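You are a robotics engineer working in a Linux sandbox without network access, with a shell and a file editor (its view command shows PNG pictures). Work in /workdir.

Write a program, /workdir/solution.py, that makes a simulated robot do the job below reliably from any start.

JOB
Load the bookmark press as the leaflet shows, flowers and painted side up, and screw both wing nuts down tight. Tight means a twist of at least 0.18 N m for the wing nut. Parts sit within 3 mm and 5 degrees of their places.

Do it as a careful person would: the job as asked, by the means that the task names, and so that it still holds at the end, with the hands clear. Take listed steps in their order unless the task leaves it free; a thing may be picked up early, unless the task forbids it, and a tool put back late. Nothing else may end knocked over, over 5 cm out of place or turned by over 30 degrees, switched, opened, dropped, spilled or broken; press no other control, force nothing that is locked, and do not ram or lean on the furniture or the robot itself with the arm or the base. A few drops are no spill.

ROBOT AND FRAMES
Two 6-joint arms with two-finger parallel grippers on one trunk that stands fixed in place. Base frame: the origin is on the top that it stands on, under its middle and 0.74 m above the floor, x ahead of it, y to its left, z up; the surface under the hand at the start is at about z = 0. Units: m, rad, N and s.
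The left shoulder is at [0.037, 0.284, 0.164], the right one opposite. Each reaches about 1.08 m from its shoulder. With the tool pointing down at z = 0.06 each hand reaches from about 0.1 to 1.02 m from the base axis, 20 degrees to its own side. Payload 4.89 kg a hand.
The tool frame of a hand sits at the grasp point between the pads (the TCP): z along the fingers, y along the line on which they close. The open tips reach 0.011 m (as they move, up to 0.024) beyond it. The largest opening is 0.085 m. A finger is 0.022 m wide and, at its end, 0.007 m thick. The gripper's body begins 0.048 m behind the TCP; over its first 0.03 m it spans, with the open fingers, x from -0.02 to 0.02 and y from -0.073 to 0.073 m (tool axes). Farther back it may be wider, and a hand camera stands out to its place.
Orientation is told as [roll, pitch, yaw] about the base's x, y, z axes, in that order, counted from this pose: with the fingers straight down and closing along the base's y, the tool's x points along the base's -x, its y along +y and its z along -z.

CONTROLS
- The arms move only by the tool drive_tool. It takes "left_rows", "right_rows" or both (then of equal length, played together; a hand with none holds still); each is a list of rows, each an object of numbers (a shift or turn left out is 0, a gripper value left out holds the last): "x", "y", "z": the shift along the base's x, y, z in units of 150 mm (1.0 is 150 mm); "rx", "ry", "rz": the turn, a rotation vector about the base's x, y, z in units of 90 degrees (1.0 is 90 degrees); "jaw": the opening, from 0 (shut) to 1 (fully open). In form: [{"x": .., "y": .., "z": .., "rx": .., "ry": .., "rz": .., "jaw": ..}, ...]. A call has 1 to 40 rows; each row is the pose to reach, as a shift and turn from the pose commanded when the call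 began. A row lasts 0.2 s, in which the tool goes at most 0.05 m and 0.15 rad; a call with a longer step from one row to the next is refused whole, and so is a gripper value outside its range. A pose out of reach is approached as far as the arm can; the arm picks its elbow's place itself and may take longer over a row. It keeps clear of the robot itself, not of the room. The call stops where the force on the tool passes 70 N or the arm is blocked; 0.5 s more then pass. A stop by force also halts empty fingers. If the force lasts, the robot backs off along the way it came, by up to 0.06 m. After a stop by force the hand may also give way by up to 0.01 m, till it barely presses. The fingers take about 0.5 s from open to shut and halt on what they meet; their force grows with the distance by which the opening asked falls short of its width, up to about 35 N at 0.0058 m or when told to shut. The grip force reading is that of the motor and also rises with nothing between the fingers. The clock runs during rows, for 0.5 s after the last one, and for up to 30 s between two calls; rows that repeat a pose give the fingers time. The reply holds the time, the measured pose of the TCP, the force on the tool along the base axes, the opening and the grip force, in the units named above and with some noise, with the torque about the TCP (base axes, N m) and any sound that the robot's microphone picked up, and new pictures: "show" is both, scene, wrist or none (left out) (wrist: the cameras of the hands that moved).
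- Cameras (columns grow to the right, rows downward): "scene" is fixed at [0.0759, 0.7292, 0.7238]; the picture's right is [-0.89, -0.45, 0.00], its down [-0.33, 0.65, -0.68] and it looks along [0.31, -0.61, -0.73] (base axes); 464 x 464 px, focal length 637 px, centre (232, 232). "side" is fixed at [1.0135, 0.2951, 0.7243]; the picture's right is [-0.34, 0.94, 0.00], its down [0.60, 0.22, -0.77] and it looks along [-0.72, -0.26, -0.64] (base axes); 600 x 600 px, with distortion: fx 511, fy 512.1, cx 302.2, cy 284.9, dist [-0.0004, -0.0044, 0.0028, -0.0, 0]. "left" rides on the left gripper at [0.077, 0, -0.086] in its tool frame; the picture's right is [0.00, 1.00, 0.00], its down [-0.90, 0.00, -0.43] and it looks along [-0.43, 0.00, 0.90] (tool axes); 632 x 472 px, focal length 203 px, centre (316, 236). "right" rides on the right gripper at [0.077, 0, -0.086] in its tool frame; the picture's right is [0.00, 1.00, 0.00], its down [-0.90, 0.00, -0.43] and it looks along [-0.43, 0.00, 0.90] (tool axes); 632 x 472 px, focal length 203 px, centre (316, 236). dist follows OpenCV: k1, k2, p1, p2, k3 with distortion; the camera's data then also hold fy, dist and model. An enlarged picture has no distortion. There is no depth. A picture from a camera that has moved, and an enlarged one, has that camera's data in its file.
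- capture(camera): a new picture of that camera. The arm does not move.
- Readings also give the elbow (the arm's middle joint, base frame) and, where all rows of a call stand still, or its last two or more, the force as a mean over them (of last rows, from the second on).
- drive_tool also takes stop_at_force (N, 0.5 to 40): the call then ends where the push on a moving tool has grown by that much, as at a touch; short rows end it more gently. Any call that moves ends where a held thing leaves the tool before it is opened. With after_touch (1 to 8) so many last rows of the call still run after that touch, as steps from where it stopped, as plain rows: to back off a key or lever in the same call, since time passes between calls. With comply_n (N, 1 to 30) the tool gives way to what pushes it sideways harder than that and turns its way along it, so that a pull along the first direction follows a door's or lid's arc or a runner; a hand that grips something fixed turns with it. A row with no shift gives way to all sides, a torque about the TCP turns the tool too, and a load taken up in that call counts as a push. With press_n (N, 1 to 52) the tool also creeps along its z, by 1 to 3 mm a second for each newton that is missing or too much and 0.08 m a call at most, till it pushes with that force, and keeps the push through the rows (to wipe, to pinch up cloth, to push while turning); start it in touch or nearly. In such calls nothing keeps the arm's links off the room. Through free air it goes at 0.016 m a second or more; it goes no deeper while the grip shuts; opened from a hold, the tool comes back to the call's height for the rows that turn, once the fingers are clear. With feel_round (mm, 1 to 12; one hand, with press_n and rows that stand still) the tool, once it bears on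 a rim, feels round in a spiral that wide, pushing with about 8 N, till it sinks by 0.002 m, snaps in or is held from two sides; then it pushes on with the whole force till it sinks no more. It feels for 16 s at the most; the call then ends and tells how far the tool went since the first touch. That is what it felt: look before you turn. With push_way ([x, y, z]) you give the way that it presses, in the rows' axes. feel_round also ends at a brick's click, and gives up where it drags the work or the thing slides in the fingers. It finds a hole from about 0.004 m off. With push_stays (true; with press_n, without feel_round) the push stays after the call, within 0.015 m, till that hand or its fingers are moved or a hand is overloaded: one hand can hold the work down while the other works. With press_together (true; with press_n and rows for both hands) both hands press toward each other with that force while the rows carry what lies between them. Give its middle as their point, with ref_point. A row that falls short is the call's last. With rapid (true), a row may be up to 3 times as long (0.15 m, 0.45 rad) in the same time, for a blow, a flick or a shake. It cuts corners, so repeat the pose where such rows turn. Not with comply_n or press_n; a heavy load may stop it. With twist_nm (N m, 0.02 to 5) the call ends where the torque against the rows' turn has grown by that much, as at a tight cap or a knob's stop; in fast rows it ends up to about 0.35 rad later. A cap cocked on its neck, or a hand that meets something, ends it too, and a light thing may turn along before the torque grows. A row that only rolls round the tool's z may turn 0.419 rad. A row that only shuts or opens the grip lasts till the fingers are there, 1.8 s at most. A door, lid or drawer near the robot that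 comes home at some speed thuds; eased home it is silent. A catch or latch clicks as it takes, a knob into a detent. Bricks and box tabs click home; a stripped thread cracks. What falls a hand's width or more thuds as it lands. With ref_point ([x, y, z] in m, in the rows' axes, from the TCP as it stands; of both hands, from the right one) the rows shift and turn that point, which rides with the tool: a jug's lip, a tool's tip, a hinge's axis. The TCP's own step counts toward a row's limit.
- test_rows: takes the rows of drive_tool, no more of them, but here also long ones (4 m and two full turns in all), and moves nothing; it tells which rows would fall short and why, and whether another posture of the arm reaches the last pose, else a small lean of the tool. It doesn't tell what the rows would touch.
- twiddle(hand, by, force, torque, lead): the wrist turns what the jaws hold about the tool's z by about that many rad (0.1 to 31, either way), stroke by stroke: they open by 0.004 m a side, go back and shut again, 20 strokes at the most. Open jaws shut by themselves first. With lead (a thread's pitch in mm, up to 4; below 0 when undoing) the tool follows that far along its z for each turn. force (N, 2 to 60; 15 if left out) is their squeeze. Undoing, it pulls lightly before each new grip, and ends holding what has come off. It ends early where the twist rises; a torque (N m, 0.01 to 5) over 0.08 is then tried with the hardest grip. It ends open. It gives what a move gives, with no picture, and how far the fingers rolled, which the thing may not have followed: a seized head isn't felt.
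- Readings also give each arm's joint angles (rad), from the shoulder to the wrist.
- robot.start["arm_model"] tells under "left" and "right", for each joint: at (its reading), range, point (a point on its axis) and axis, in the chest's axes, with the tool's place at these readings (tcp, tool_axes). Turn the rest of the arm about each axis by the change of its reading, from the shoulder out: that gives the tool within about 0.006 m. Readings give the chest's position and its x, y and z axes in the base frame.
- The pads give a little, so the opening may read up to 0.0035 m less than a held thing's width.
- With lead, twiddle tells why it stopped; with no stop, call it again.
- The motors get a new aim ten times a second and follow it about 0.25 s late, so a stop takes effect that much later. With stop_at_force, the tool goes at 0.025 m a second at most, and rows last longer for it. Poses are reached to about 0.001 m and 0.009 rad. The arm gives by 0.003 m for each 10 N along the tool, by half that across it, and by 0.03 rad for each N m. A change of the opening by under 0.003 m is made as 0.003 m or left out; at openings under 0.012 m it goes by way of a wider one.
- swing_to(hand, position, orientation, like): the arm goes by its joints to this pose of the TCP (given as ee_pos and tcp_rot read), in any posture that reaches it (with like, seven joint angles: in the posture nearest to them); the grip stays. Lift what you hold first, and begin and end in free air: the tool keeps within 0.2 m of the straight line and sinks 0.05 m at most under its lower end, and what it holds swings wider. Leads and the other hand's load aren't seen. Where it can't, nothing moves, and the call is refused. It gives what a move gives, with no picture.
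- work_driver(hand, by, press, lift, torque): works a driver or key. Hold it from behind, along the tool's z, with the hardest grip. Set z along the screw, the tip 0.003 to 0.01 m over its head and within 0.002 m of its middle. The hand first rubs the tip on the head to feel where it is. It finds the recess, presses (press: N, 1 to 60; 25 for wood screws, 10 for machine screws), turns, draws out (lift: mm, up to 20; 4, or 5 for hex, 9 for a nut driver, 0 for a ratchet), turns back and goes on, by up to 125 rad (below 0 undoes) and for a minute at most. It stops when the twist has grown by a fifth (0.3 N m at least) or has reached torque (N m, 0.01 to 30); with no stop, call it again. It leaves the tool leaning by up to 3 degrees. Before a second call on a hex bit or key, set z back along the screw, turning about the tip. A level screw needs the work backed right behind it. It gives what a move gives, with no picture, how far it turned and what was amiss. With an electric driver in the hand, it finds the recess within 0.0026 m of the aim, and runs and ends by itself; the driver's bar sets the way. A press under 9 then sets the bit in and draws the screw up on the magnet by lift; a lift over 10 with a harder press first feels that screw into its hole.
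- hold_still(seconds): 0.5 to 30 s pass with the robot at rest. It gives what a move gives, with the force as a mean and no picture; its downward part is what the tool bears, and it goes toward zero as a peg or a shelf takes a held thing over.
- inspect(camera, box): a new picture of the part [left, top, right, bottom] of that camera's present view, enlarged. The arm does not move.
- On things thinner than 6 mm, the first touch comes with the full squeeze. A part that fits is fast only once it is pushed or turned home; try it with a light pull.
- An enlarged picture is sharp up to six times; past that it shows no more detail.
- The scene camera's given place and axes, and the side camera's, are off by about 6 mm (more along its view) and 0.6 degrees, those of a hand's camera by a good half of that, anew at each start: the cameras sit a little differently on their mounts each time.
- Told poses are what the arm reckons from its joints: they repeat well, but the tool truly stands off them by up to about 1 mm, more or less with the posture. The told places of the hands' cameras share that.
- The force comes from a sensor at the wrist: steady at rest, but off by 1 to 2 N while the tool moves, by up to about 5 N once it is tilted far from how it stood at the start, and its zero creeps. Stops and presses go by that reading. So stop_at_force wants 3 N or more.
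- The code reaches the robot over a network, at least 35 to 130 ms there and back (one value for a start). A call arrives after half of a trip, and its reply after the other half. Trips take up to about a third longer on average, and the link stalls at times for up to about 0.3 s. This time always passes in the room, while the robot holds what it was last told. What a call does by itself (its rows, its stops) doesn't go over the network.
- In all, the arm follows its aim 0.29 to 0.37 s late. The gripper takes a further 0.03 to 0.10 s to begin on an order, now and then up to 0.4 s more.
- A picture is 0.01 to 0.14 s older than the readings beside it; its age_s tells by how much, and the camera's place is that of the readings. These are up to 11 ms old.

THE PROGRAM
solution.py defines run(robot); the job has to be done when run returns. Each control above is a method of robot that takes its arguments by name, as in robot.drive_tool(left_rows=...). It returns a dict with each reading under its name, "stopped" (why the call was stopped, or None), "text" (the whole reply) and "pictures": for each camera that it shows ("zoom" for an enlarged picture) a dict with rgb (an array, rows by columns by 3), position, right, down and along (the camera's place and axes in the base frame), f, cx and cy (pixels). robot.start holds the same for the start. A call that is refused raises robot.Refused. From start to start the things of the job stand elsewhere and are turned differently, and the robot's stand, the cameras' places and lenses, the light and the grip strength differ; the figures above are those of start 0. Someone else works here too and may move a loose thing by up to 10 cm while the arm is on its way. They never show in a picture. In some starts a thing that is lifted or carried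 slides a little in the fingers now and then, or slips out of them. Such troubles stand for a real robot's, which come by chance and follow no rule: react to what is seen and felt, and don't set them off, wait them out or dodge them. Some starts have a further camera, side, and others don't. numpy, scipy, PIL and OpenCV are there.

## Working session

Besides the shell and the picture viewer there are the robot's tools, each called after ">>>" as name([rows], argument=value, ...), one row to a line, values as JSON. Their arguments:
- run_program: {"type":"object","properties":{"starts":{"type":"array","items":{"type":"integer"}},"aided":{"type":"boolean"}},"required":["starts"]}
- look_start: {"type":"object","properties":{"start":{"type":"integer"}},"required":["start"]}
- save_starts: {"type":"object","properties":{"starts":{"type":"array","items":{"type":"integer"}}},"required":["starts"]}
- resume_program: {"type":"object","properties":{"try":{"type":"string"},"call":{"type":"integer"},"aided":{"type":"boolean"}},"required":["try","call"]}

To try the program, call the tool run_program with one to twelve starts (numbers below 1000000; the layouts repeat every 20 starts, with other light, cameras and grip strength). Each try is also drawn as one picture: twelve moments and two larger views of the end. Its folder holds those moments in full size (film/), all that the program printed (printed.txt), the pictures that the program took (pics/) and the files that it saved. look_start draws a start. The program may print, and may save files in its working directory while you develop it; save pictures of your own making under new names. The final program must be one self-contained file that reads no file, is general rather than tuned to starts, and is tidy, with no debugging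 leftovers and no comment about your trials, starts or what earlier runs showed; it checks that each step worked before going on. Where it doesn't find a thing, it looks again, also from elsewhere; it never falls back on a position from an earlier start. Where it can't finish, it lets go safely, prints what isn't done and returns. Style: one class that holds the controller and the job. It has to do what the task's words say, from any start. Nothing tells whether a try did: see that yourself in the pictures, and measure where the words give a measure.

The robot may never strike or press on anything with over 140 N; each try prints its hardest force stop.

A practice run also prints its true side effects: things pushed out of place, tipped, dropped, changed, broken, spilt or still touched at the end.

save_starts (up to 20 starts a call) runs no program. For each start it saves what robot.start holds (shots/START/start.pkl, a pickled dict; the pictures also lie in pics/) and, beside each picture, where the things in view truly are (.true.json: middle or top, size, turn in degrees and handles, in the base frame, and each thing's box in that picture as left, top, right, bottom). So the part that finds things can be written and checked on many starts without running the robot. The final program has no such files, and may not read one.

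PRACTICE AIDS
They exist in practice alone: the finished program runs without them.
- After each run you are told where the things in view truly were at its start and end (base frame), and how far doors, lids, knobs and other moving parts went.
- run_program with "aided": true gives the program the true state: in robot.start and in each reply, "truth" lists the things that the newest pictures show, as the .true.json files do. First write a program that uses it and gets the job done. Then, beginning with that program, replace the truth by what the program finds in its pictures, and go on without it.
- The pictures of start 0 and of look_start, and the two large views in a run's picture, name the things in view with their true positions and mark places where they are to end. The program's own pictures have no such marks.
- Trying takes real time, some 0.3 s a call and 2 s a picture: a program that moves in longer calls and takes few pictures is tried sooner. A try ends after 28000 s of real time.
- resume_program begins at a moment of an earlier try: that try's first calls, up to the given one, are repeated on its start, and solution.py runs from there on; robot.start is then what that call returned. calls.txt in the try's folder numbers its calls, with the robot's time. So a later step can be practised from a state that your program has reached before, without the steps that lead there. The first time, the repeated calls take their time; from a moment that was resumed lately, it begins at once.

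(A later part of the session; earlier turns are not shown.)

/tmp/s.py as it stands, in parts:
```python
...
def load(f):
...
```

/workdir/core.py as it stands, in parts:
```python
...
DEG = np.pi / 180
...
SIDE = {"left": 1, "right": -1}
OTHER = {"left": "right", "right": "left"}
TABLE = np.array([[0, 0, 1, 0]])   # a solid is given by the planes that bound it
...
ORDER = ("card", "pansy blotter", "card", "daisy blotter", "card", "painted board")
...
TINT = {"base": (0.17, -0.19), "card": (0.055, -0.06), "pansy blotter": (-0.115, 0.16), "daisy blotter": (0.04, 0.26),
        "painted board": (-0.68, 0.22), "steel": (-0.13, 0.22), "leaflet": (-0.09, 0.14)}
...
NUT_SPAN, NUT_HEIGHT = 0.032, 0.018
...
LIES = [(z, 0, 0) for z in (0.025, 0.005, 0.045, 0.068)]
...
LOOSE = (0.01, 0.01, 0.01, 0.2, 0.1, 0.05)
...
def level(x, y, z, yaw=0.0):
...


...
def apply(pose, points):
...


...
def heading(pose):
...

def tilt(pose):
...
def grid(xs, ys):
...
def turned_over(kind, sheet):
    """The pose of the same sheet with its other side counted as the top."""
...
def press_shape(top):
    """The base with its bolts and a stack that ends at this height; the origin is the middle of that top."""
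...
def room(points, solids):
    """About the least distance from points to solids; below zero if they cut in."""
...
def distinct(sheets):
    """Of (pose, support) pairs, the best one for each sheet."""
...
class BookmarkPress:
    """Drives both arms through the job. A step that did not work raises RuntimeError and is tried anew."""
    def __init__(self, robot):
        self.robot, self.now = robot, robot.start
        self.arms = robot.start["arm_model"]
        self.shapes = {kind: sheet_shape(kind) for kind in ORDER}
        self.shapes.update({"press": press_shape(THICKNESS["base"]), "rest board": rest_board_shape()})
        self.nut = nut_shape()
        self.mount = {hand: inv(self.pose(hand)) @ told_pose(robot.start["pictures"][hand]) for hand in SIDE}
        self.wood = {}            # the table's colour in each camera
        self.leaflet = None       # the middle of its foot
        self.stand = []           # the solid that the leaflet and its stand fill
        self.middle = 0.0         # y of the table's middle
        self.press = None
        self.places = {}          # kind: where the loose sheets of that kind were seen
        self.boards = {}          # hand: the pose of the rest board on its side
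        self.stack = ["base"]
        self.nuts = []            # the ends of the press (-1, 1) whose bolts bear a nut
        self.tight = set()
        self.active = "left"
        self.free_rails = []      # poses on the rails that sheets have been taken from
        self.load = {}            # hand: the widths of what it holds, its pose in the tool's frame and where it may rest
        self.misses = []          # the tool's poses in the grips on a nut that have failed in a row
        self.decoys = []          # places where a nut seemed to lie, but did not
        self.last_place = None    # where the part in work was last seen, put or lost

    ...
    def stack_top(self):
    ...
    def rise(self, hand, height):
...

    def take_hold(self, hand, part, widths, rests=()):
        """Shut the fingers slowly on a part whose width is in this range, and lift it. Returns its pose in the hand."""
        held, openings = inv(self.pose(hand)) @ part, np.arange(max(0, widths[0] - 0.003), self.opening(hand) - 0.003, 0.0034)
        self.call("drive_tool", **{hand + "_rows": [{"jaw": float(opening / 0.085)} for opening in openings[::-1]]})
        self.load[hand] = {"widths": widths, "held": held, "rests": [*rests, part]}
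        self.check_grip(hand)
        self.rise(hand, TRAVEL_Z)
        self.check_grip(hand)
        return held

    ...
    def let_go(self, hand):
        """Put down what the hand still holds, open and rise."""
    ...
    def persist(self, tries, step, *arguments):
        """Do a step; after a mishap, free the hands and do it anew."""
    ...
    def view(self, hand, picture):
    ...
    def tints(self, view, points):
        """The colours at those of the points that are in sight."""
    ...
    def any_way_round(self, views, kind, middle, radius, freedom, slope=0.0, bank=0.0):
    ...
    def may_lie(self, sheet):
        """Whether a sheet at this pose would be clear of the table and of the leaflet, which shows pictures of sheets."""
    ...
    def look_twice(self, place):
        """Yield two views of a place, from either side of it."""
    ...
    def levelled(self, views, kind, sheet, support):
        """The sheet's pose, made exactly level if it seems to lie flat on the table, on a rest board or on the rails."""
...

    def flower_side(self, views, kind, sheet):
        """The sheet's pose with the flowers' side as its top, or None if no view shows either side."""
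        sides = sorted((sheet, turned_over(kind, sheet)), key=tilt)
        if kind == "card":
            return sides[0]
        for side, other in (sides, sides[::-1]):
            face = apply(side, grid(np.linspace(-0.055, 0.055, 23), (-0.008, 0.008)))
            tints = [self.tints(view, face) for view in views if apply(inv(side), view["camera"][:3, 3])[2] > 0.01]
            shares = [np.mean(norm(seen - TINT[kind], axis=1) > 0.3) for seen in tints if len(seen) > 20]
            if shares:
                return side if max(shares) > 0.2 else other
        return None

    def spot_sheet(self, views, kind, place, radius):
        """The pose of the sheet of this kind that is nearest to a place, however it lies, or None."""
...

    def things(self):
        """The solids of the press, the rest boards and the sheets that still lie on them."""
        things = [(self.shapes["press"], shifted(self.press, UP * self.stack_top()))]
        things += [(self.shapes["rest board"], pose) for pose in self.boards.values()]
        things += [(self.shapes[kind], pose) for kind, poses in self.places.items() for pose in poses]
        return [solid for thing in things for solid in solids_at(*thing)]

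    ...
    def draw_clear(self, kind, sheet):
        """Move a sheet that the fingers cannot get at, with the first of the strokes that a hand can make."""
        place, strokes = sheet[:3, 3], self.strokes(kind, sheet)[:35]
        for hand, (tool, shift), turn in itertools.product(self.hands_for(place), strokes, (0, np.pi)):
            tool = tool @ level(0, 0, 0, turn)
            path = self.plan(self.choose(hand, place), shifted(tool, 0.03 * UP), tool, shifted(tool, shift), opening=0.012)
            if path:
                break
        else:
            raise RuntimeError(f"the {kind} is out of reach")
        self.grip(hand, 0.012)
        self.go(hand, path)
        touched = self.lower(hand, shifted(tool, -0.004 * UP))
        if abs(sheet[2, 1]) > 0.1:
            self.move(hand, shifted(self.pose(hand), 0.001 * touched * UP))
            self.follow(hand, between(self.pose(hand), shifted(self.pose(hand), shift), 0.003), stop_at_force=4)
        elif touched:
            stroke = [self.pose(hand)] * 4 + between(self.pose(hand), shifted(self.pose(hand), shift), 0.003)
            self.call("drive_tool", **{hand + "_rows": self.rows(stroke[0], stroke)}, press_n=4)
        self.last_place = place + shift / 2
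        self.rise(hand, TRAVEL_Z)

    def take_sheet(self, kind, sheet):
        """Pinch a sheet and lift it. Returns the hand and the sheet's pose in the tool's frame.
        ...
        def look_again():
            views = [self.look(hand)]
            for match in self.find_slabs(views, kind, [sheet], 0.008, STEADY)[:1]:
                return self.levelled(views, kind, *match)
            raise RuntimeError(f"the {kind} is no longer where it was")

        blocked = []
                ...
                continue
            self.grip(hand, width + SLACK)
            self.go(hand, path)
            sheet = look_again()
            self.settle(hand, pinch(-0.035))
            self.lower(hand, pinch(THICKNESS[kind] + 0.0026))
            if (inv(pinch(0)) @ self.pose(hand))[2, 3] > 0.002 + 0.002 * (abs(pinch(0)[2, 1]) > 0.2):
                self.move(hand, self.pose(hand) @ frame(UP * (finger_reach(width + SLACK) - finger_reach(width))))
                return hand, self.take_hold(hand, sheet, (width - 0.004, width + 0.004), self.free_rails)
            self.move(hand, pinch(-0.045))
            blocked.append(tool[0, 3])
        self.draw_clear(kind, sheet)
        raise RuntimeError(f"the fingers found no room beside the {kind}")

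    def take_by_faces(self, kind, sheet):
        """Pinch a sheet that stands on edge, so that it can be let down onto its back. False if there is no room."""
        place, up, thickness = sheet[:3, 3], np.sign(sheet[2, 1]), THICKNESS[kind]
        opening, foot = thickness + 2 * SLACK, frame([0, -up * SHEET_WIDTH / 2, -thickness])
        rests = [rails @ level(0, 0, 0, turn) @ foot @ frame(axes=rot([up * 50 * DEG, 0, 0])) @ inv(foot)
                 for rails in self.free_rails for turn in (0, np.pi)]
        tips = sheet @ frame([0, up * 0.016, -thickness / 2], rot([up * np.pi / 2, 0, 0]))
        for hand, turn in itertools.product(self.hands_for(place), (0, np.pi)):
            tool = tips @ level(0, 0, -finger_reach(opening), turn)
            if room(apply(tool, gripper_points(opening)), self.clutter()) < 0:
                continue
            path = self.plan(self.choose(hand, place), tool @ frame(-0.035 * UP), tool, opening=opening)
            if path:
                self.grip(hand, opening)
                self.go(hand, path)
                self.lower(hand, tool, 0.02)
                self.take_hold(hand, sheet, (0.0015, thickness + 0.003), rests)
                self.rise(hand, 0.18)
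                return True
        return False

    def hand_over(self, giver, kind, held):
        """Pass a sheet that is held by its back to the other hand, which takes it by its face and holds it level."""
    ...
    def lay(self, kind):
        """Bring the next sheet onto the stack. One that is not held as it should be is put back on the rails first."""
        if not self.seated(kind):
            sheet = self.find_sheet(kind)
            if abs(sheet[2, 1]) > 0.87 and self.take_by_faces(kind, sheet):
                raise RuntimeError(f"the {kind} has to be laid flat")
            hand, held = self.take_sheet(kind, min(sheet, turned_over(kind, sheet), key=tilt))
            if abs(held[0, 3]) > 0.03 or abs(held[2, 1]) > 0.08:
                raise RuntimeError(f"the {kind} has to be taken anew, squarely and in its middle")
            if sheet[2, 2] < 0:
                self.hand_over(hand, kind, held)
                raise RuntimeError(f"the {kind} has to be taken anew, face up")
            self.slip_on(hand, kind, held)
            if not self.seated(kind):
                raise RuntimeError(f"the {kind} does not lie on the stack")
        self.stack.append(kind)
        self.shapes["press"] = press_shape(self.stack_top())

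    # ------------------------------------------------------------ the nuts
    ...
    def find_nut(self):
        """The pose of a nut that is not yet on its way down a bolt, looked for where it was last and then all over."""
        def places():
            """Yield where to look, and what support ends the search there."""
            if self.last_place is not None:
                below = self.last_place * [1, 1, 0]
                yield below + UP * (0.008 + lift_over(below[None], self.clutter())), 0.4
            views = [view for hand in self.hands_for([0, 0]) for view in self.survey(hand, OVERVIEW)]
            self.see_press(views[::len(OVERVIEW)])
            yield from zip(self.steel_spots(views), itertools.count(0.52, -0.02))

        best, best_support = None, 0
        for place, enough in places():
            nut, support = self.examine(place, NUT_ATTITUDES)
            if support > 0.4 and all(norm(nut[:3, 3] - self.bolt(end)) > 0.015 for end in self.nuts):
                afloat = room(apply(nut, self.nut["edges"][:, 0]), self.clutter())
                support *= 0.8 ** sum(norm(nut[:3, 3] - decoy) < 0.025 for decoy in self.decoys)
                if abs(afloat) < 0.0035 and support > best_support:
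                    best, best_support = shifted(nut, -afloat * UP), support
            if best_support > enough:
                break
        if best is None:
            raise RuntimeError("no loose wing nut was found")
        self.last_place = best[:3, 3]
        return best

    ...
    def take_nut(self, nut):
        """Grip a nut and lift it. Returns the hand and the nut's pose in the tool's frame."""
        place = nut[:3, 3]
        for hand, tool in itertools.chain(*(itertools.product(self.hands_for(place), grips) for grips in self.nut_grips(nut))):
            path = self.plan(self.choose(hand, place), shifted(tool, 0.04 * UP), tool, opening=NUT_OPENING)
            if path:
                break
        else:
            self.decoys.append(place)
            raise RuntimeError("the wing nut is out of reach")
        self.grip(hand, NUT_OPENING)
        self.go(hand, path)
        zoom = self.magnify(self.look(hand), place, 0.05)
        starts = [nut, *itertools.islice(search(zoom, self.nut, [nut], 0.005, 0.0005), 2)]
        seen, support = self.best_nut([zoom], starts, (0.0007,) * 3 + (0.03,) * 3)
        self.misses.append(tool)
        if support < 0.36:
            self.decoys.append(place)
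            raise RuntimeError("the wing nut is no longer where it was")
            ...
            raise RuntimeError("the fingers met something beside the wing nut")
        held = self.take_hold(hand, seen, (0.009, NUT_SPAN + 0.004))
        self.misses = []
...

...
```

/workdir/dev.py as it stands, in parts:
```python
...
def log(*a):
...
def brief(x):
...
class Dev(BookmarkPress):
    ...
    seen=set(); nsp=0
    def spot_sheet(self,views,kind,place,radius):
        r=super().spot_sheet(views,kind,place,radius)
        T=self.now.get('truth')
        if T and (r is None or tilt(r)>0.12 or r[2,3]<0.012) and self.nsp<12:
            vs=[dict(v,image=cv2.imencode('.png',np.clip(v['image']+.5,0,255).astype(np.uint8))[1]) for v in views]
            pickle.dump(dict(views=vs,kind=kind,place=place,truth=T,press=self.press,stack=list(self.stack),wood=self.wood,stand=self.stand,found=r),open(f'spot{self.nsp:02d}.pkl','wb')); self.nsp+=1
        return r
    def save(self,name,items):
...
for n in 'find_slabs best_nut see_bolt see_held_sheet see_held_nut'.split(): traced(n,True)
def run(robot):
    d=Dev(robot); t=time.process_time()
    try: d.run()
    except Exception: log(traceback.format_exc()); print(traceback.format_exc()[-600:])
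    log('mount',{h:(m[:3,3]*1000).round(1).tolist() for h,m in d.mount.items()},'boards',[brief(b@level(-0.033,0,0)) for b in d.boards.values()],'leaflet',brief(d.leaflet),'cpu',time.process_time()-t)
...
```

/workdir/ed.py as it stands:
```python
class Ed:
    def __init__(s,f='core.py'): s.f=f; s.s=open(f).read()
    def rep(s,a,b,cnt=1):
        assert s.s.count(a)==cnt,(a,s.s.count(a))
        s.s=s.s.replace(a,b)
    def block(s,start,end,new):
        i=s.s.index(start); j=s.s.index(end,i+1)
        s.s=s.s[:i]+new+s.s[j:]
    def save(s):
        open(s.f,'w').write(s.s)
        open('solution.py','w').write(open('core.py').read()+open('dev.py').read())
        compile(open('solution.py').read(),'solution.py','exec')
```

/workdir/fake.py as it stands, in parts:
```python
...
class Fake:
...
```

View /workdir/v/t11.jpg

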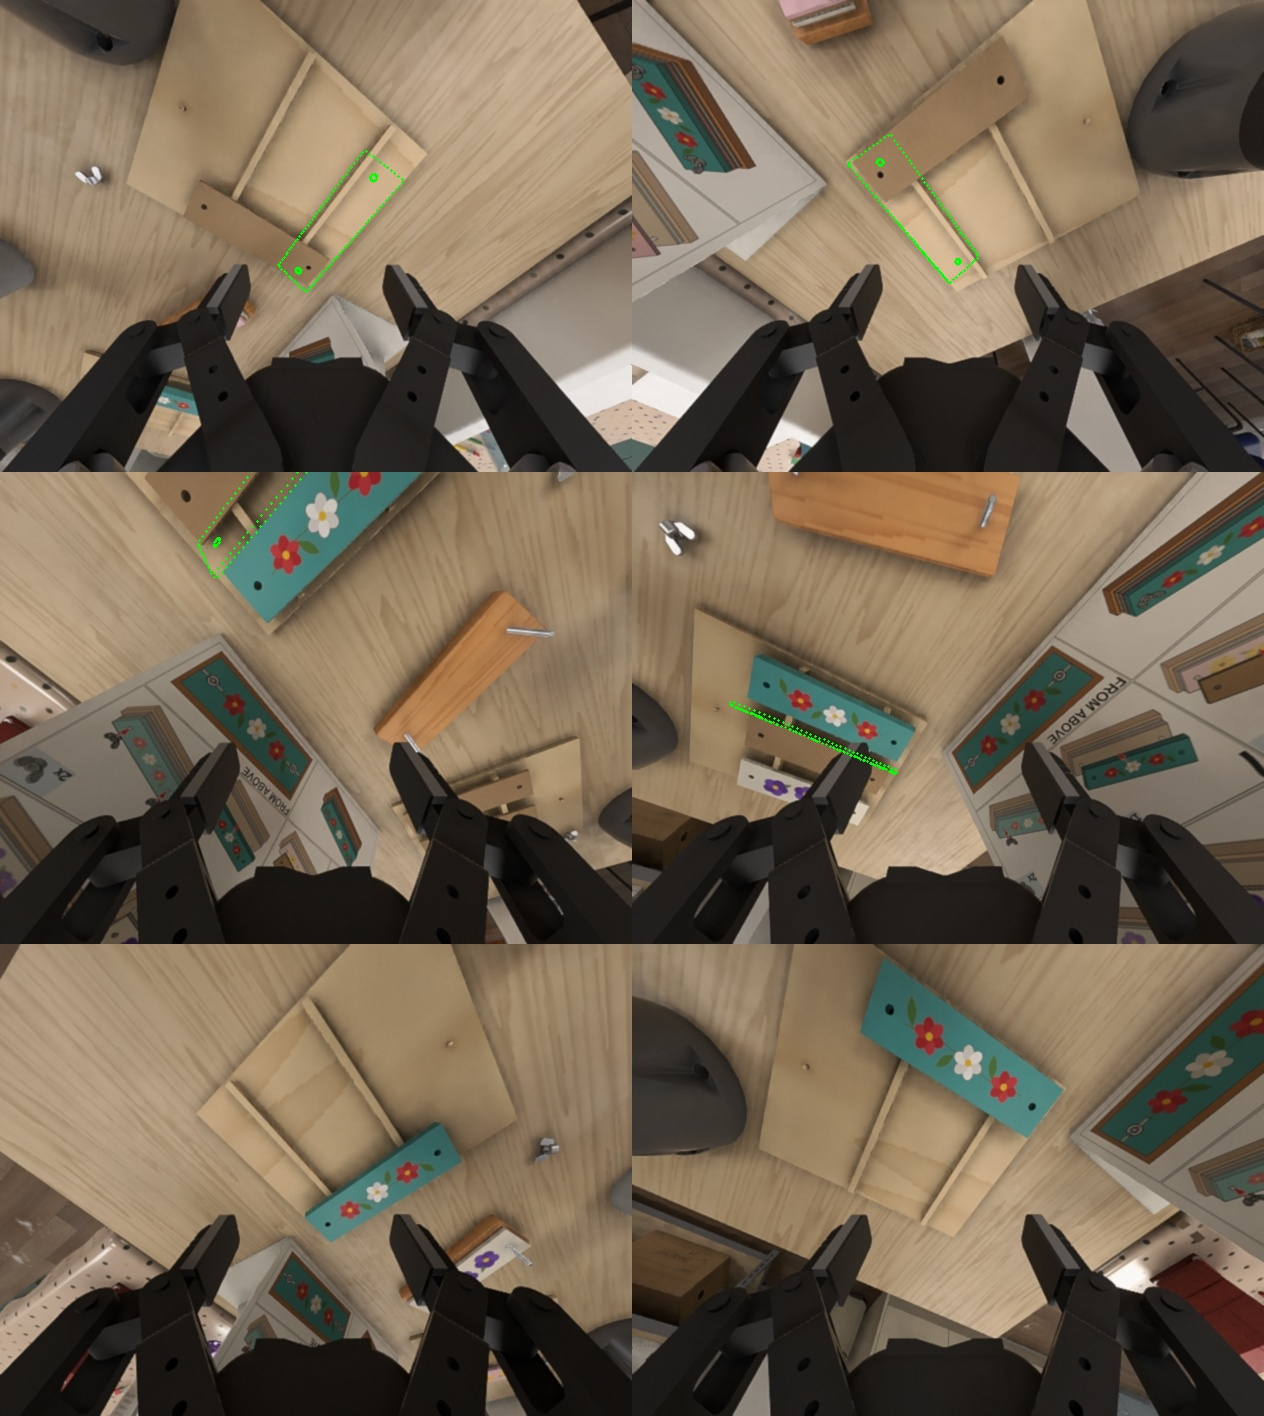

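```bash
cd /workdir && cat > t12.py <<'EOF'
import sys; sys.path.insert(0,'/tmp')
from s import *
import core
def br(x): return None if x is None else ((x[:3,3]*1000).round().astype(int).tolist(),round(heading(x)/DEG),round(tilt(x)/DEG))
for f in sys.argv[1:]:
    b,d=load(f); kind=d['kind']; T=d['truth']
    b.shapes['press']=press_shape(b.stack_top()); b.boards={}; b.places={}
    for t in T:
        if 'rest' in t['name']: b.boards['left' if t['centre'][1]>0 else 'right']=level(t['centre'][0],t['centre'][1],0,(t['yaw']+90)*DEG)@level(0.033,0,0)
    L=[]; lv=b.levelled
    od=core.distinct
    def dd(x):
        r=od(x); L.append(r); return r
    core.distinct=dd
    r=b.spot_sheet(d['views'],kind,d['place'],0.16); core.distinct=od
    border = grid(np.linspace(-0.088, 0.088, 23), (-0.022, 0.022))
    face = grid(np.linspace(-0.065, 0.065, 23), (-0.022,-0.011,0,0.011, 0.022))
    def frac(p):
        t=np.vstack([b.tints(v,apply(p,face)) for v in d['views']]); return np.round(np.median(t,0),2).tolist(), round(float(np.mean(norm(t-TINT[kind],axis=1)<0.05)),2)
    tt=[(np.round(np.array(t['centre'])*1000).astype(int).tolist(),t['yaw'],t['tilt']) for t in T if kind.split()[0] in t['name'] and 'rest' not in t['name'] and norm(np.array(t['centre'][:2])-d['place'][:2])<0.2]
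    print(f[5:],kind[:5],[(br(p),round(float(s),2),frac(p)) for p,s in L[-1]],'TRUE',tt,flush=True)
EOF
(python3 t12.py runs/030_start1/spot0[01].pkl runs/037_start14/spot0[012].pkl runs/041_start215/spot00.pkl > /tmp/a.txt 2>&1 & python3 t12.py runs/038_start15/spot0[01].pkl runs/037_start14/spot03.pkl runs/035_start14/spot01.pkl runs/041_start215/spot01.pkl runs/039_start13/spot00.pkl runs/041_start9/spot00.pkl > /tmp/b.txt 2>&1; wait); cat /tmp/a.txt /tmp/b.txt | cut -c1-400
```

```text
030_start1/spot00.pkl card [] TRUE [([302, 62, 22], 67.0, 0), ([301, 61, 31], 68.0, 0)]
030_start1/spot01.pkl card [(([380, 343, 28], 89, 24), 0.5, ([-0.0, -0.009999999776482582], 0.39)), (([313, 275, 23], 0, 0), 0.65, ([0.05000000074505806, -0.05999999865889549], 1.0))] TRUE [([313, 275, 21], 0.0, 0)]
037_start14/spot00.pkl card [] TRUE []
037_start14/spot01.pkl card [(([321, -262, 37], 5, 45), 0.5, ([0.05999999865889549, -0.05000000074505806], 0.73))] TRUE []
037_start14/spot02.pkl card [(([238, -350, 8], -85, 7), 0.47, ([0.0, -0.029999999329447746], 0.4))] TRUE []
041_start215/spot00.pkl card [(([341, -184, 35], -17, 12), 0.56, ([0.05999999865889549, -0.05999999865889549], 1.0))] TRUE [([341, -184, 32], -17.0, 11)]
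038_start15/spot00.pkl card [(([310, -19, 21], -36, 10), 0.69, ([0.05000000074505806, -0.07000000029802322], 1.0))] TRUE [([311, -20, 19], -36.0, 10)]
038_start15/spot01.pkl card [(([296, -2, 32], -10, 18), 0.62, ([0.03999999910593033, -0.07000000029802322], 1.0))] TRUE [([273, 19, 22], 37.0, 0), ([296, -1, 30], -10.0, 18)]
037_start14/spot03.pkl card [] TRUE [([275, -3, 22], 23.0, 0)]
035_start14/spot01.pkl card [] TRUE [([275, -3, 22], 23.0, 0), ([274, -3, 31], 23.0, 0)]
041_start215/spot01.pkl pansy [(([282, 4, 52], 31, 90), 0.65, ([-0.07000000029802322, 0.1599999964237213], 0.37))] TRUE [([281, 6, 52], 31.0, 90)]
039_start13/spot00.pkl paint [(([312, -108, 24], 17, 31), 0.74, ([-0.6100000143051147, 0.20000000298023224], 0.4))] TRUE [([313, -111, 20], 17.0, 32)]
041_start9/spot00.pkl pansy [(([269, -114, 25], 79, 12), 0.86, ([-0.10000000149011612, 0.18000000715255737], 0.49)), (([435, -141, 45], -89, 55), 0.59, ([-0.07999999821186066, 0.14000000059604645], 0.65))] TRUE [([270, -113, 23], 79.0, 12)]
```

```bash
cd /workdir && cat > e1.py <<'EOF'
from ed import Ed
e=Ed()
e.block("    def flower_side(self","    def things(self)",'''    def top_side(self, views, kind, sheet):
        """The sheet's pose with the flowers' side, if any, as its top; None if no view shows a side of such a sheet."""
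        sides = sorted((sheet, turned_over(kind, sheet)), key=tilt)
        for side, other in (sides, sides[::-1]):
            face = apply(side, grid(np.linspace(-0.055, 0.055, 23), (-0.008, 0.008)))
            tints = [self.tints(view, face) for view in views if apply(inv(side), view["camera"][:3, 3])[2] > 0.01]
            spreads = [norm(seen - TINT[kind], axis=1) for seen in tints if len(seen) > 20]
            if kind == "card" and any(np.mean(spread < 0.05) > 0.7 for spread in spreads):
                return sides[0]
            if kind != "card" and spreads:
                return side if any(np.mean(spread > 0.3) > 0.2 for spread in spreads) else other
        return None

    def trust(self, pose):
        """What a sighting counts for, given how often a part has seemed to lie there in vain."""
        return 0.8 ** sum(norm(pose[:3, 3] - decoy) < 0.025 for decoy in self.decoys)

    def spot_sheet(self, views, kind, place):
        """(pose, support) of the sheet of this kind that is nearest to a place, however it lies."""
        def possible(pose, support):
            afloat = room(apply(pose, self.shapes[kind]["edges"][:, 0]), [TABLE, *self.things()])
            face = self.top_side(views, kind, pose)
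            return self.may_lie(pose) and afloat < 0.012 and face is not None and (support > 0.56 or tilt(face) < 75 * DEG)

        def distance(pose):
            return norm(pose[:2, 3] - place[:2])

        found = []
        for z, slope, bank in LIES:
            matches = self.any_way_round(views, kind, (*place[:2], z), 0.16, LOOSE, slope * DEG, bank * DEG)
            found = distinct(found + [match for match in matches if possible(*match)])
            if any(support * self.trust(pose) > 0.62 and distance(pose) < 0.05 for pose, support in found):
                break
        for pose, support in sorted(found, key=lambda sheet: distance(sheet[0]) - 0.3 * sheet[1] * self.trust(sheet[0])):
            sheet = self.top_side(views, kind, self.levelled(views, kind, pose, support))
            if sheet is not None:
                return sheet, support * self.trust(pose)
        return None, 0

    def find_sheet(self, kind):
        """The pose of the sheet in work, looked for where it was last and, unless it shows clearly, all over the table."""
        around, sightings = [np.array([0.35, self.middle + y, 0]) for y in (0, 0.3, -0.3)], []
        for place in around if self.last_place is None else [self.last_place] + around:
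            sightings.append(self.spot_sheet(list(self.look_twice(place)), kind, place))
            if sightings[-1][1] > 0.45:
                break
        sheet, _ = max(sightings, key=lambda sighting: sighting[1])
        if sheet is None:
            raise RuntimeError(f"the {kind} was not found")
        self.last_place = sheet[:3, 3]
        return sheet

''')
e.rep('''                support *= 0.8 ** sum(norm(nut[:3, 3] - decoy) < 0.025 for decoy in self.decoys)
''','''                support *= self.trust(nut)
''')
e.rep("# places where a nut seemed to lie, but did not","# places where the part in work seemed to lie, but did not")
e.rep('''                return self.levelled(views, kind, *match)
            raise RuntimeError''','''                return self.levelled(views, kind, *match)
            self.decoys.append(sheet[:3, 3])
            raise RuntimeError''')
e.rep('''        else:
            raise RuntimeError(f"the {kind} is out of reach")''','''        else:
            self.decoys.append(place)
            raise RuntimeError(f"the {kind} is out of reach")''')
e.rep('''        self.stack.append(kind)
''','''        self.stack.append(kind)
        self.decoys = []
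''')
e.rep("def take_hold(self, hand, part, widths, rests=()):","def take_hold(self, hand, part, widths, rests):")
e.rep('''"rests": [*rests, part]}''','''"rests": rests}''')
e.rep("(width - 0.004, width + 0.004), self.free_rails)","(width - 0.004, width + 0.004), [*self.free_rails, sheet])")
e.rep("(0.0015, thickness + 0.003), rests)","(0.0015, thickness + 0.003), [*rests, sheet])")
e.rep("(0.009, NUT_SPAN + 0.004))","(0.009, NUT_SPAN + 0.004), [seen])")
e.save()
e=Ed('dev.py')
e.rep('''    def spot_sheet(self,views,kind,place,radius):
        r=super().spot_sheet(views,kind,place,radius)
''','''    def spot_sheet(self,views,kind,place):
        r,s=super().spot_sheet(views,kind,place); log('  '*self.depth,'spot',brief(r),round(float(s),2))
''')
e.rep('''; self.nsp+=1
        return r''','''; self.nsp+=1
        return r,s''')
e.rep('''    try: d.run()
''','''    try: SCENARIO(d) if SCENARIO else d.run()
''')
e.rep('''def run(robot):
    d=Dev''','''def flip(d):
    for hand in SIDE: d.rise(hand,0.34)
    d.persist(3,d.take_stock)
    def one(kind):
        d.last_place=d.places[kind][0][:3,3]
        keep=d.places[kind].pop(); d.free_rails=[keep]
        try:
            sheet=d.find_sheet(kind); hand,held=d.take_sheet(kind,sheet); d.hand_over(hand,kind,held)
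            d.let_go(OTHER[hand]); d.let_go(hand)
        finally: d.places[kind].append(keep)
    for kind in ('pansy blotter','daisy blotter','painted board'):
        with contextlib.suppress(RuntimeError): d.persist(1,one,kind)
    d.free_rails=[]
    for kind in ORDER:
        d.last_place=None
        if d.places[kind]:
            d.free_rails.insert(0,d.places[kind].pop()); d.last_place=d.free_rails[0][:3,3]
        d.persist(12,d.lay,kind)
SCENARIO=flip
def run(robot):
    d=Dev''')
e.save()
EOF
python3 e1.py && sed -i 's/r=b.spot_sheet(d\[.views.\],kind,d\[.place.\],0.16)/r,sup=b.spot_sheet(d["views"],kind,d["place"])/; s/t\[.yaw.\]\*DEG/(t["yaw"]+90)*DEG/' t10.py && (python3 t10.py runs/030_start1/spot0[1].pkl runs/037_start14/spot0[12].pkl runs/041_start215/spot0[01].pkl > /tmp/a.txt 2>&1 & python3 t10.py runs/038_start15/spot0[01].pkl runs/039_start13/spot00.pkl runs/041_start9/spot00.pkl runs/029_start1/spot0[0-3].pkl > /tmp/b.txt 2>&1; wait); cat /tmp/a.txt /tmp/b.txt | cut -c1-200
```

```text
030_start1/spot01.pkl card 1 old ([381, 343, 28], 89, 24) new ([313, 275, 23], 0, 0) [('corrugated car', [313, 275, 21], 0.0, 0), ('card rest boar', [281, 359, 10], -90.0, 0)] 20
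037_start14/spot01.pkl card 2 old ([321, -262, 37], 5, 45) new None [] 18
037_start14/spot02.pkl card 1 old None new None [] 18
041_start215/spot00.pkl card 2 old ([341, -184, 35], -17, 12) new ([341, -184, 35], -17, 12) [('corrugated car', [341, -184, 32], -17.0, 11)] 20
041_start215/spot01.pkl pansy 2 old None new ([280, 8, 52], 31, 90) [('pansy blotter', [281, 6, 52], 31.0, 90)] 21
038_start15/spot00.pkl card 2 old ([310, -19, 21], -36, 10) new ([310, -19, 21], -36, 10) [('corrugated car', [311, -20, 19], -36.0, 10)] 1
038_start15/spot01.pkl card 2 old ([296, -2, 32], -10, 18) new ([296, -2, 32], -10, 18) [('corrugated car', [273, 19, 22], 37.0, 0), ('corrugated car', [296, -1, 30], -10.0, 18)] 7
039_start13/spot00.pkl paint 2 old ([312, -108, 24], 17, 31) new ([312, -108, 24], 17, 31) [('painted press ', [313, -111, 20], 17.0, 32)] 19
041_start9/spot00.pkl pansy 2 old ([269, -114, 25], 79, 12) new ([269, -114, 25], 79, 12) [('pansy blotter', [270, -113, 23], 79.0, 12)] 20
029_start1/spot00.pkl card 1 old ([327, -211, 31], 1, 15) new ([327, -211, 31], 1, 15) [('corrugated car', [327, -210, 29], 1.0, 16)] 9
029_start1/spot01.pkl card 2 old ([350, 34, 15], 68, 24) new ([350, 34, 15], 68, 24) [('corrugated car', [350, 34, 13], 68.0, 24)] 25
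029_start1/spot02.pkl card 2 old ([358, 31, 4], 68, 0) new ([358, 31, 4], 68, 0) [('corrugated car', [358, 31, 2], 67.0, 0)] 1
029_start1/spot03.pkl card 2 old ([384, 20, 4], 68, 5) new ([385, 20, 4], 68, 0) [('corrugated car', [385, 19, 2], 68.0, 0)] 21
```

```bash
cd /workdir && cat > t13.py <<'EOF'
from fake import *
import json,glob
out=[]
for n in list(range(20))+list(range(100,120)):
    b=BookmarkPress(Fake(n))
    for hand in SIDE:
        v=b.view(hand,b.robot.start['pictures'][hand])
        T=json.load(open(glob.glob(f'shots/{n}/pics/*{hand}.true.json')[0]))
        T=T if isinstance(T,list) else T.get('things',T)
        table = grid(np.arange(0.14, 0.46, 0.01), SIDE[hand] * np.arange(-0.1, 0.45, 0.01))
        t=b.tints(v,table)
        if len(t)<300: continue
        b.wood[hand]=np.median(t,0)
        for x in T:
            if x['name']=='corrugated card':
                p=level(*x['centre'][:2],0.023,x['yaw']*DEG)
                s=b.tints(v,apply(p,grid(np.linspace(-0.055, 0.055, 23), (-0.008, 0.008))))
                if len(s)>20:
                    d=norm(s-TINT['card'],axis=1); out.append((round(float(np.mean(d<0.05)),2),round(float(np.percentile(d,70)),3),n,hand,np.median(s,0).round(3).tolist()))
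out.sort(key=lambda o:-o[1]); print(len(out)); 
for o in out[:12]: print(o)
EOF
python3 t13.py
```

```text
119
(0.0, 0.228, 8, 'right', [0.1679999977350235, -0.2529999911785126])
(0.03, 0.057, 104, 'left', [0.00800000037997961, -0.029999999329447746])
(0.18, 0.055, 104, 'left', [0.00800000037997961, -0.03400000184774399])
(0.59, 0.052, 15, 'right', [0.07699999958276749, -0.10199999809265137])
(0.91, 0.046, 4, 'left', [0.017999999225139618, -0.04100000113248825])
(0.91, 0.041, 4, 'left', [0.03200000151991844, -0.03200000151991844])
(0.89, 0.04, 4, 'left', [0.024000000208616257, -0.04100000113248825])
(0.98, 0.04, 18, 'right', [0.07800000160932541, -0.08699999749660492])
(1.0, 0.039, 102, 'left', [0.027000000700354576, -0.04600000008940697])
(0.96, 0.039, 108, 'right', [0.0820000022649765, -0.07800000160932541])
(0.87, 0.037, 9, 'right', [0.0729999989271164, -0.08500000089406967])
(1.0, 0.034, 19, 'left', [0.032999999821186066, -0.03700000047683716])
```

```bash
cd /workdir && cat > e1.py <<'EOF'
from ed import Ed
e=Ed()
e.rep("np.mean(spread < 0.05) > 0.7","np.mean(spread < 0.06) > 0.7")
e.save()
e=Ed('dev.py')
e.rep('''def flip(d):''','''def _ts(self,views,kind,sheet):
    r=BookmarkPress.top_side(self,views,kind,sheet)
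    if sys._getframe(1).f_code.co_name=='spot_sheet':
        face=apply(min((sheet,turned_over(kind,sheet)),key=tilt),grid(np.linspace(-0.055,0.055,23),(-0.008,0.008))); border=apply(min((sheet,turned_over(kind,sheet)),key=tilt),grid(np.linspace(-0.088,0.088,23),(-0.022,0.022)))
        log('  '*self.depth,'TINT',kind,[(round(float(norm(np.median(b,0)-TINT[kind])),3),round(float(np.percentile(norm(t-TINT[kind],axis=1),70)),3),round(float(np.mean(norm(t-TINT[kind],axis=1)>0.3)),2)) for t,b in ((self.tints(v,face),self.tints(v,border)) for v in views) if len(t)>5 and len(b)>5])
    return r
Dev.top_side=_ts
def flip(d):''')
e.save()
EOF
python3 e1.py
```

```text
(no output)
```

>>> run_program(starts=[104,16], aided=true)

```text
start 104: the program ran to its end; ended at 1700 s after 1385 calls; force stops 0; side effects: none; picture: runs/042_start104/film.png
truly, at the start (base frame, m): bookmark press base middle [0.368, 0.092, 0.031], turned -54.0 degrees; corrugated card middle [0.388, 0.251, 0.021], turned 0.0 degrees; pansy blotter middle [0.373, -0.318, 0.022], turned -3.0 degrees; corrugated card middle [0.378, -0.234, 0.021], turned -3.0 degrees; daisy blotter middle [0.388, 0.419, 0.022], turned 0.0 degrees; corrugated card middle [0.388, 0.335, 0.021], turned 0.0 degrees; painted press board middle [0.384, -0.15, 0.025], turned -3.0 degrees; wing nut middle [0.171, 0.224, 0.007], turned 10.0 degrees; wing nut middle [0.163, -0.176, 0.007], turned -170.0 degrees; bookmark press leaflet middle [0.607, 0.05, 0.133], turned -90.0 degrees; brush washer plug middle [0.824, 0.2, 0.06], turned 90.0 degrees; card rest board middle [0.355, 0.335, 0.01], turned -90.0 degrees; blotter rest board middle [0.346, -0.232, 0.01], turned -93.0 degrees; pencil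 sharpener crank middle [0.937, -0.21, 0.119], turned to -0.0 degrees (shut 0.0, open 360.0); bud vase middle [0.85, 0.0, 0.067], turned 0.0 degrees; brush washer bowl middle [0.96, 0.202, 0.083], turned 90.0 degrees
truly, at the end (base frame, m): bookmark press base middle [0.368, 0.092, 0.031], turned -54.0 degrees; corrugated card middle [0.368, 0.092, 0.04], turned -54.0 degrees; pansy blotter middle [0.369, 0.092, 0.026], turned -54.0 degrees; corrugated card middle [0.368, 0.091, 0.022], turned -54.0 degrees; daisy blotter middle [0.368, 0.092, 0.035], turned -54.0 degrees; corrugated card middle [0.368, 0.091, 0.031], turned -54.0 degrees; painted press board middle [0.368, 0.092, 0.048], turned -54.0 degrees; wing nut middle [0.171, 0.224, 0.007], turned 10.0 degrees; wing nut middle [0.163, -0.176, 0.007], turned -170.0 degrees; bookmark press leaflet middle [0.607, 0.05, 0.133], turned -90.0 degrees; card rest board middle [0.355, 0.335, 0.01], turned -90.0 degrees; blotter rest board middle [0.346, -0.232, 0.01], turned -93.0 degrees
truly, parts that move: pencil sharpener crank turns from 0 (shut) to 360 (open) degrees: -0 at the start, -0 to -0 on the way, -0 at the end
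263 take_sheet: the painted board is no longer whe; 307 slip_on: the bolts are not in sight; 363 slip_on: the bolts are not in sight; 418 slip_on: the bolts are not in sight; 422 put_back: row 7 (right hand): SLIP; the comman; 464 slip_on: row 7 (right hand): SLIP; the command; 511 slip_on: row 4 (left hand): SLIP; the commande;

start 16: the program ran to its end; ended at 2307 s after 1358 calls; force stops 0; side effects: none; picture: runs/042_start16/film.png
truly, at the start (base frame, m): bookmark press base middle [0.294, 0.111, 0.031], turned 143.0 degrees; corrugated card middle [0.305, 0.299, 0.021], turned -4.0 degrees; pansy blotter middle [0.324, -0.263, 0.022], turned 14.0 degrees; corrugated card middle [0.305, -0.181, 0.021], turned 14.0 degrees; daisy blotter middle [0.318, 0.467, 0.022], turned -4.0 degrees; corrugated card middle [0.311, 0.383, 0.021], turned -4.0 degrees; painted press board middle [0.285, -0.1, 0.025], turned 14.0 degrees; wing nut middle [0.168, 0.342, 0.016], turned -74.0 degrees; wing nut middle [0.111, -0.112, 0.016], turned -52.0 degrees; brush washer plug middle [0.774, 0.25, 0.06], turned 90.0 degrees; bookmark press leaflet middle [0.567, 0.098, 0.133], turned -91.0 degrees; paint palette middle [0.85, 0.48, 0.006], turned 12.0 degrees; pencil sharpener crank middle [0.887, -0.16, 0.119], turned to -0.0 degrees (shut 0.0, open 360.0); blotter rest board middle [0.272, -0.189, 0.01], turned -76.0 degrees; pencil sharpener shavings tray middle [0.826, -0.16, 0.021], slid to 0.0 (shut 0.0, open 0.055); brush washer bowl middle [0.91, 0.252, 0.083], turned 90.0 degrees
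truly, at the end (base frame, m): bookmark press base middle [0.298, 0.11, 0.031], turned 145.0 degrees; corrugated card middle [0.298, 0.109, 0.031], turned -35.0 degrees; pansy blotter middle [0.298, 0.109, 0.027], turned 145.0 degrees; corrugated card middle [0.298, 0.109, 0.022], turned -35.0 degrees; daisy blotter middle [0.319, 0.466, 0.022], turned -4.0 degrees; corrugated card middle [0.311, 0.383, 0.021], turned -4.0 degrees; painted press board middle [0.384, 0.435, 0.03], turned 91.0 degrees; wing nut middle [0.167, 0.344, 0.016], turned -75.0 degrees; wing nut middle [0.109, -0.11, 0.015], turned -52.0 degrees; blotter rest board middle [0.273, -0.189, 0.01], turned -76.0 degrees; bookmark press leaflet middle [0.567, 0.098, 0.133], turned -91.0 degrees
truly, parts that move: pencil sharpener crank turns from 0 (shut) to 360 (open) degrees: -0 at the start, -0 to -0 on the way, -0 at the end; pencil sharpener shavings tray slides from 0 (shut) to 55 (open) mm: 0 at the start, 0 to 0 on the way, 0 at the end
se d.run()
         ~~~~~~~~^^^
  File "solution.py", line 1655, in flip
    d.persist(12,d.lay,kind)
    ~~~~~~~~~^^^^^^^^^^^^^^^
  File "solution.py", line 675, in persist
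    return step(*arguments)
  File "solution.py", line 1598, in g
    try: r=f(self,*a,**k)
           ~^^^^^^^^^^^^^
  File "solution.py", line 1169, in lay
    sheet = self.find_sheet(kind)
  File "solution.py", line 1598, in g
    try: r=f(self,*a,**k)
           ~^^^^^^^^^^^^^
  File "solution.py", line 948, in find_sheet
    raise RuntimeError(f"the {kind} was not found")
RuntimeError: the daisy blotter was not found

367 slip_on: the card did not go onto the bolts; 419 slip_on: the card did not go onto the bolts; 471 slip_on: the card did not go onto the bolts; 523 slip_on: the card did not go onto the bolts; 575 slip_on: the card did not go onto the bolts; 627 slip_on: the card did not go onto the bolts; 680 slip_on: the card did not go ont
```

```bash
cd /workdir && cat lg.py | head -20; grep -v "^ *\. \|TRUTH\|find_slabs\|see_bolt" runs/042_start16/log.txt | cut -c1-170 | head -90
```

```text
import sys,re
f,a,b=sys.argv[1],float(sys.argv[2]),float(sys.argv[3]); w=int(sys.argv[4]) if len(sys.argv)>4 else 150
t=0
for l in open(f'runs/{f}/log.txt'):
    m=re.match(r'\s*(?:\. |!!! )?(\d+\.\d) ',l)
    if m: t=float(m.group(1))
    if a<=t<=b: print(l.rstrip().strip()[:w])
 2.4 take_stock
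   -> see_press  True [0.71, 0.71, 0.6, 0.6] [295.0 110.9 0.0 h-36.6 t0.0]
 62.2 find_sheet pansy blotter
   TINT pansy blotter [(0.023, 0.85, 0.67), (0.024, 0.852, 0.72)]
   spot [324.5 -263.1 24.0 h13.6 t0.0] 0.81
 -> find_sheet  [324.5 -263.1 24.0 h13.6 t0.0]  
 82.8 take_sheet pansy blotter [324.5 -263.1 24.0 h13.6 t0.0]
   HOLD 0.0559 18.8 3.5
 -> take_sheet  (right [8.2 0.4 11.2 h-180.0 t179.7])  
 100.7 hand_over right pansy blotter [8.2 0.4 11.2 h-180.0 t179.7]
   -> see_held_sheet  [8.2 0.0 12.6 h-179.9 t179.1] [0.76, 0.72] 
   HOLD 0.0559 18.5 3.3
 133.3 put_back left
 152.5 find_sheet daisy blotter
   TINT daisy blotter [(0.012, 0.974, 0.74), (0.013, 0.815, 0.72)]
   spot [317.9 466.2 24.0 h-4.3 t0.0] 0.71
 -> find_sheet  [317.9 466.2 24.0 h-4.3 t0.0]  
 160.9 take_sheet daisy blotter [317.9 466.2 24.0 h-4.3 t0.0]
   HOLD 0.0559 18.6 3.3
 -> take_sheet  (left [8.0 -0.5 12.0 h-179.6 t179.8])  
 178.9 hand_over left daisy blotter [8.0 -0.5 12.0 h-179.6 t179.8]
   -> see_held_sheet  [7.6 -0.0 12.4 h-179.8 t179.7] [0.74, 0.71] 
   HOLD 0.0559 19.2 3.5
 211.5 put_back right
 229.2 find_sheet painted board
   TINT painted board [(0.022, 0.755, 0.83), (0.007, 0.751, 0.83)]
   spot [285.2 -99.8 31.0 h13.4 t0.0] 0.64
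 -> find_sheet  [285.2 -99.8 31.0 h13.4 t0.0]  
 237.6 take_sheet painted board [285.2 -99.8 31.0 h13.4 t0.0]
   HOLD 0.0559 18.5 3.3
 -> take_sheet  (right [28.1 0.2 4.9 h-0.4 t179.8])  
 271.5 hand_over right painted board [28.1 0.2 4.9 h-0.4 t179.8]
   -> see_held_sheet  [28.5 -0.2 4.8 h-0.4 t179.8] [0.66, 0.65] 
   HOLD 0.0559 18.6 3.4
 309.5 put_back left
 323.9 lay card
   323.9 find_sheet card
     TINT card [(0.017, 0.025, 0.0), (0.017, 0.026, 0.0)]
     spot [304.7 -181.6 23.0 h13.5 t0.0] 0.7
   -> find_sheet  [304.7 -181.6 23.0 h13.5 t0.0]  
   336.0 take_sheet card [304.7 -181.6 23.0 h13.5 t0.0]
     HOLD 0.0559 17.3 3.2
   -> take_sheet  (right [8.0 -0.1 12.8 h-180.0 t179.7])  
   353.3 slip_on right card [8.0 -0.1 12.8 h-180.0 t179.7]
     -> see_held_sheet  [8.4 -0.0 12.9 h-179.9 t179.6] [0.76, 0.73] 
     -> see_held_sheet  [8.4 -0.0 12.9 h-179.9 t179.6] [0.77, 0.73] 
     -> see_held_sheet  [8.3 -0.0 12.9 h-179.9 t179.5] [0.77, 0.74] 
     -> see_press  False [] [295.0 110.9 0.0 h-36.6 t0.0]
     -> see_held_sheet  [8.3 -0.0 12.9 h-179.9 t179.5] [0.76, 0.72] 
     -> see_held_sheet  [8.3 -0.0 12.9 h-179.9 t179.5] [0.79, 0.76] 
     -> see_press  False [] [295.0 110.9 0.0 h-36.6 t0.0]
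     -> see_held_sheet  [8.3 -0.0 12.9 h-179.9 t179.6] [0.75, 0.72] 
   !!! 366.8 slip_on the card did not go onto the bolts
 368.3 put_back right
 380.0 lay card
   380.0 find_sheet card
     TINT card [(0.02, 0.028, 0.0), (0.016, 0.024, 0.0)]
     spot [305.0 -181.1 23.0 h13.5 t0.0] 0.67
   -> find_sheet  [305.0 -181.1 23.0 h13.5 t0.0]  
   387.6 take_sheet card [305.0 -181.1 23.0 h13.5 t0.0]
     HOLD 0.0559 18.7 3.1
   -> take_sheet  (right [7.3 0.7 13.1 h180.0 t179.9])  
   405.4 slip_on right card [7.3 0.7 13.1 h180.0 t179.9]
     -> see_held_sheet  [7.4 0.0 13.2 h-179.9 t179.7] [0.73, 0.71] 
     -> see_held_sheet  [7.4 0.0 13.2 h-179.9 t179.7] [0.73, 0.7] 
     -> see_held_sheet  [7.4 0.0 13.2 h-179.9 t179.5] [0.77, 0.74] 
     -> see_press  False [] [295.0 110.9 0.0 h-36.6 t0.0]
     -> see_held_sheet  [7.4 0.0 13.2 h-179.9 t179.8] [0.74, 0.71] 
     -> see_held_sheet  [7.4 0.0 13.2 h-179.9 t179.6] [0.77, 0.74] 
     -> see_press  False [] [295.0 110.9 0.0 h-36.6 t0.0]
     -> see_held_sheet  [7.4 0.0 13.2 h-179.9 t179.7] [0.73, 0.71] 
   !!! 418.9 slip_on the card did not go onto the bolts
 420.4 put_back right
 432.4 lay card
   432.4 find_sheet card
     TINT card [(0.017, 0.027, 0.0), (0.017, 0.023, 0.0)]
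     spot [305.2 -181.3 23.0 h13.0 t0.0] 0.7
   -> find_sheet  [305.2 -181.3 23.0 h13.0 t0.0]  
   439.9 take_sheet card [305.2 -181.3 23.0 h13.0 t0.0]
     HOLD 0.0559 18.3 3.0
   -> take_sheet  (right [8.2 0.2 13.2 h179.9 t179.8])  
   457.9 slip_on right card [8.2 0.2 13.2 h179.9 t179.8]
     -> see_held_sheet  [8.3 0.0 13.4 h-179.9 t179.3] [0.75, 0.71] 
     -> see_held_sheet  [8.3 0.0 13.4 h-179.9 t179.2] [0.74, 0.71] 
     -> see_held_sheet  [8.3 -0.0 13.4 h-179.9 t179.3] [0.79, 0.75] 
     -> see_press  False [] [295.0 110.9 0.0 h-36.6 t0.0]
     -> see_held_sheet  [8.3 0.0 13.4 h-179.9 t179.3] [0.74, 0.71] 
     -> see_held_sheet  [8.3 -0.0 13.4 h-179.9 t179.4] [0.78, 0.74] 
     -> see_press  False [] [295.0 110.9 0.0 h-36.6 t0.0]
     -> see_held_sheet  [8.3 0.0 13.4 h-179.9 t179.4] [0.74, 0.71] 
```

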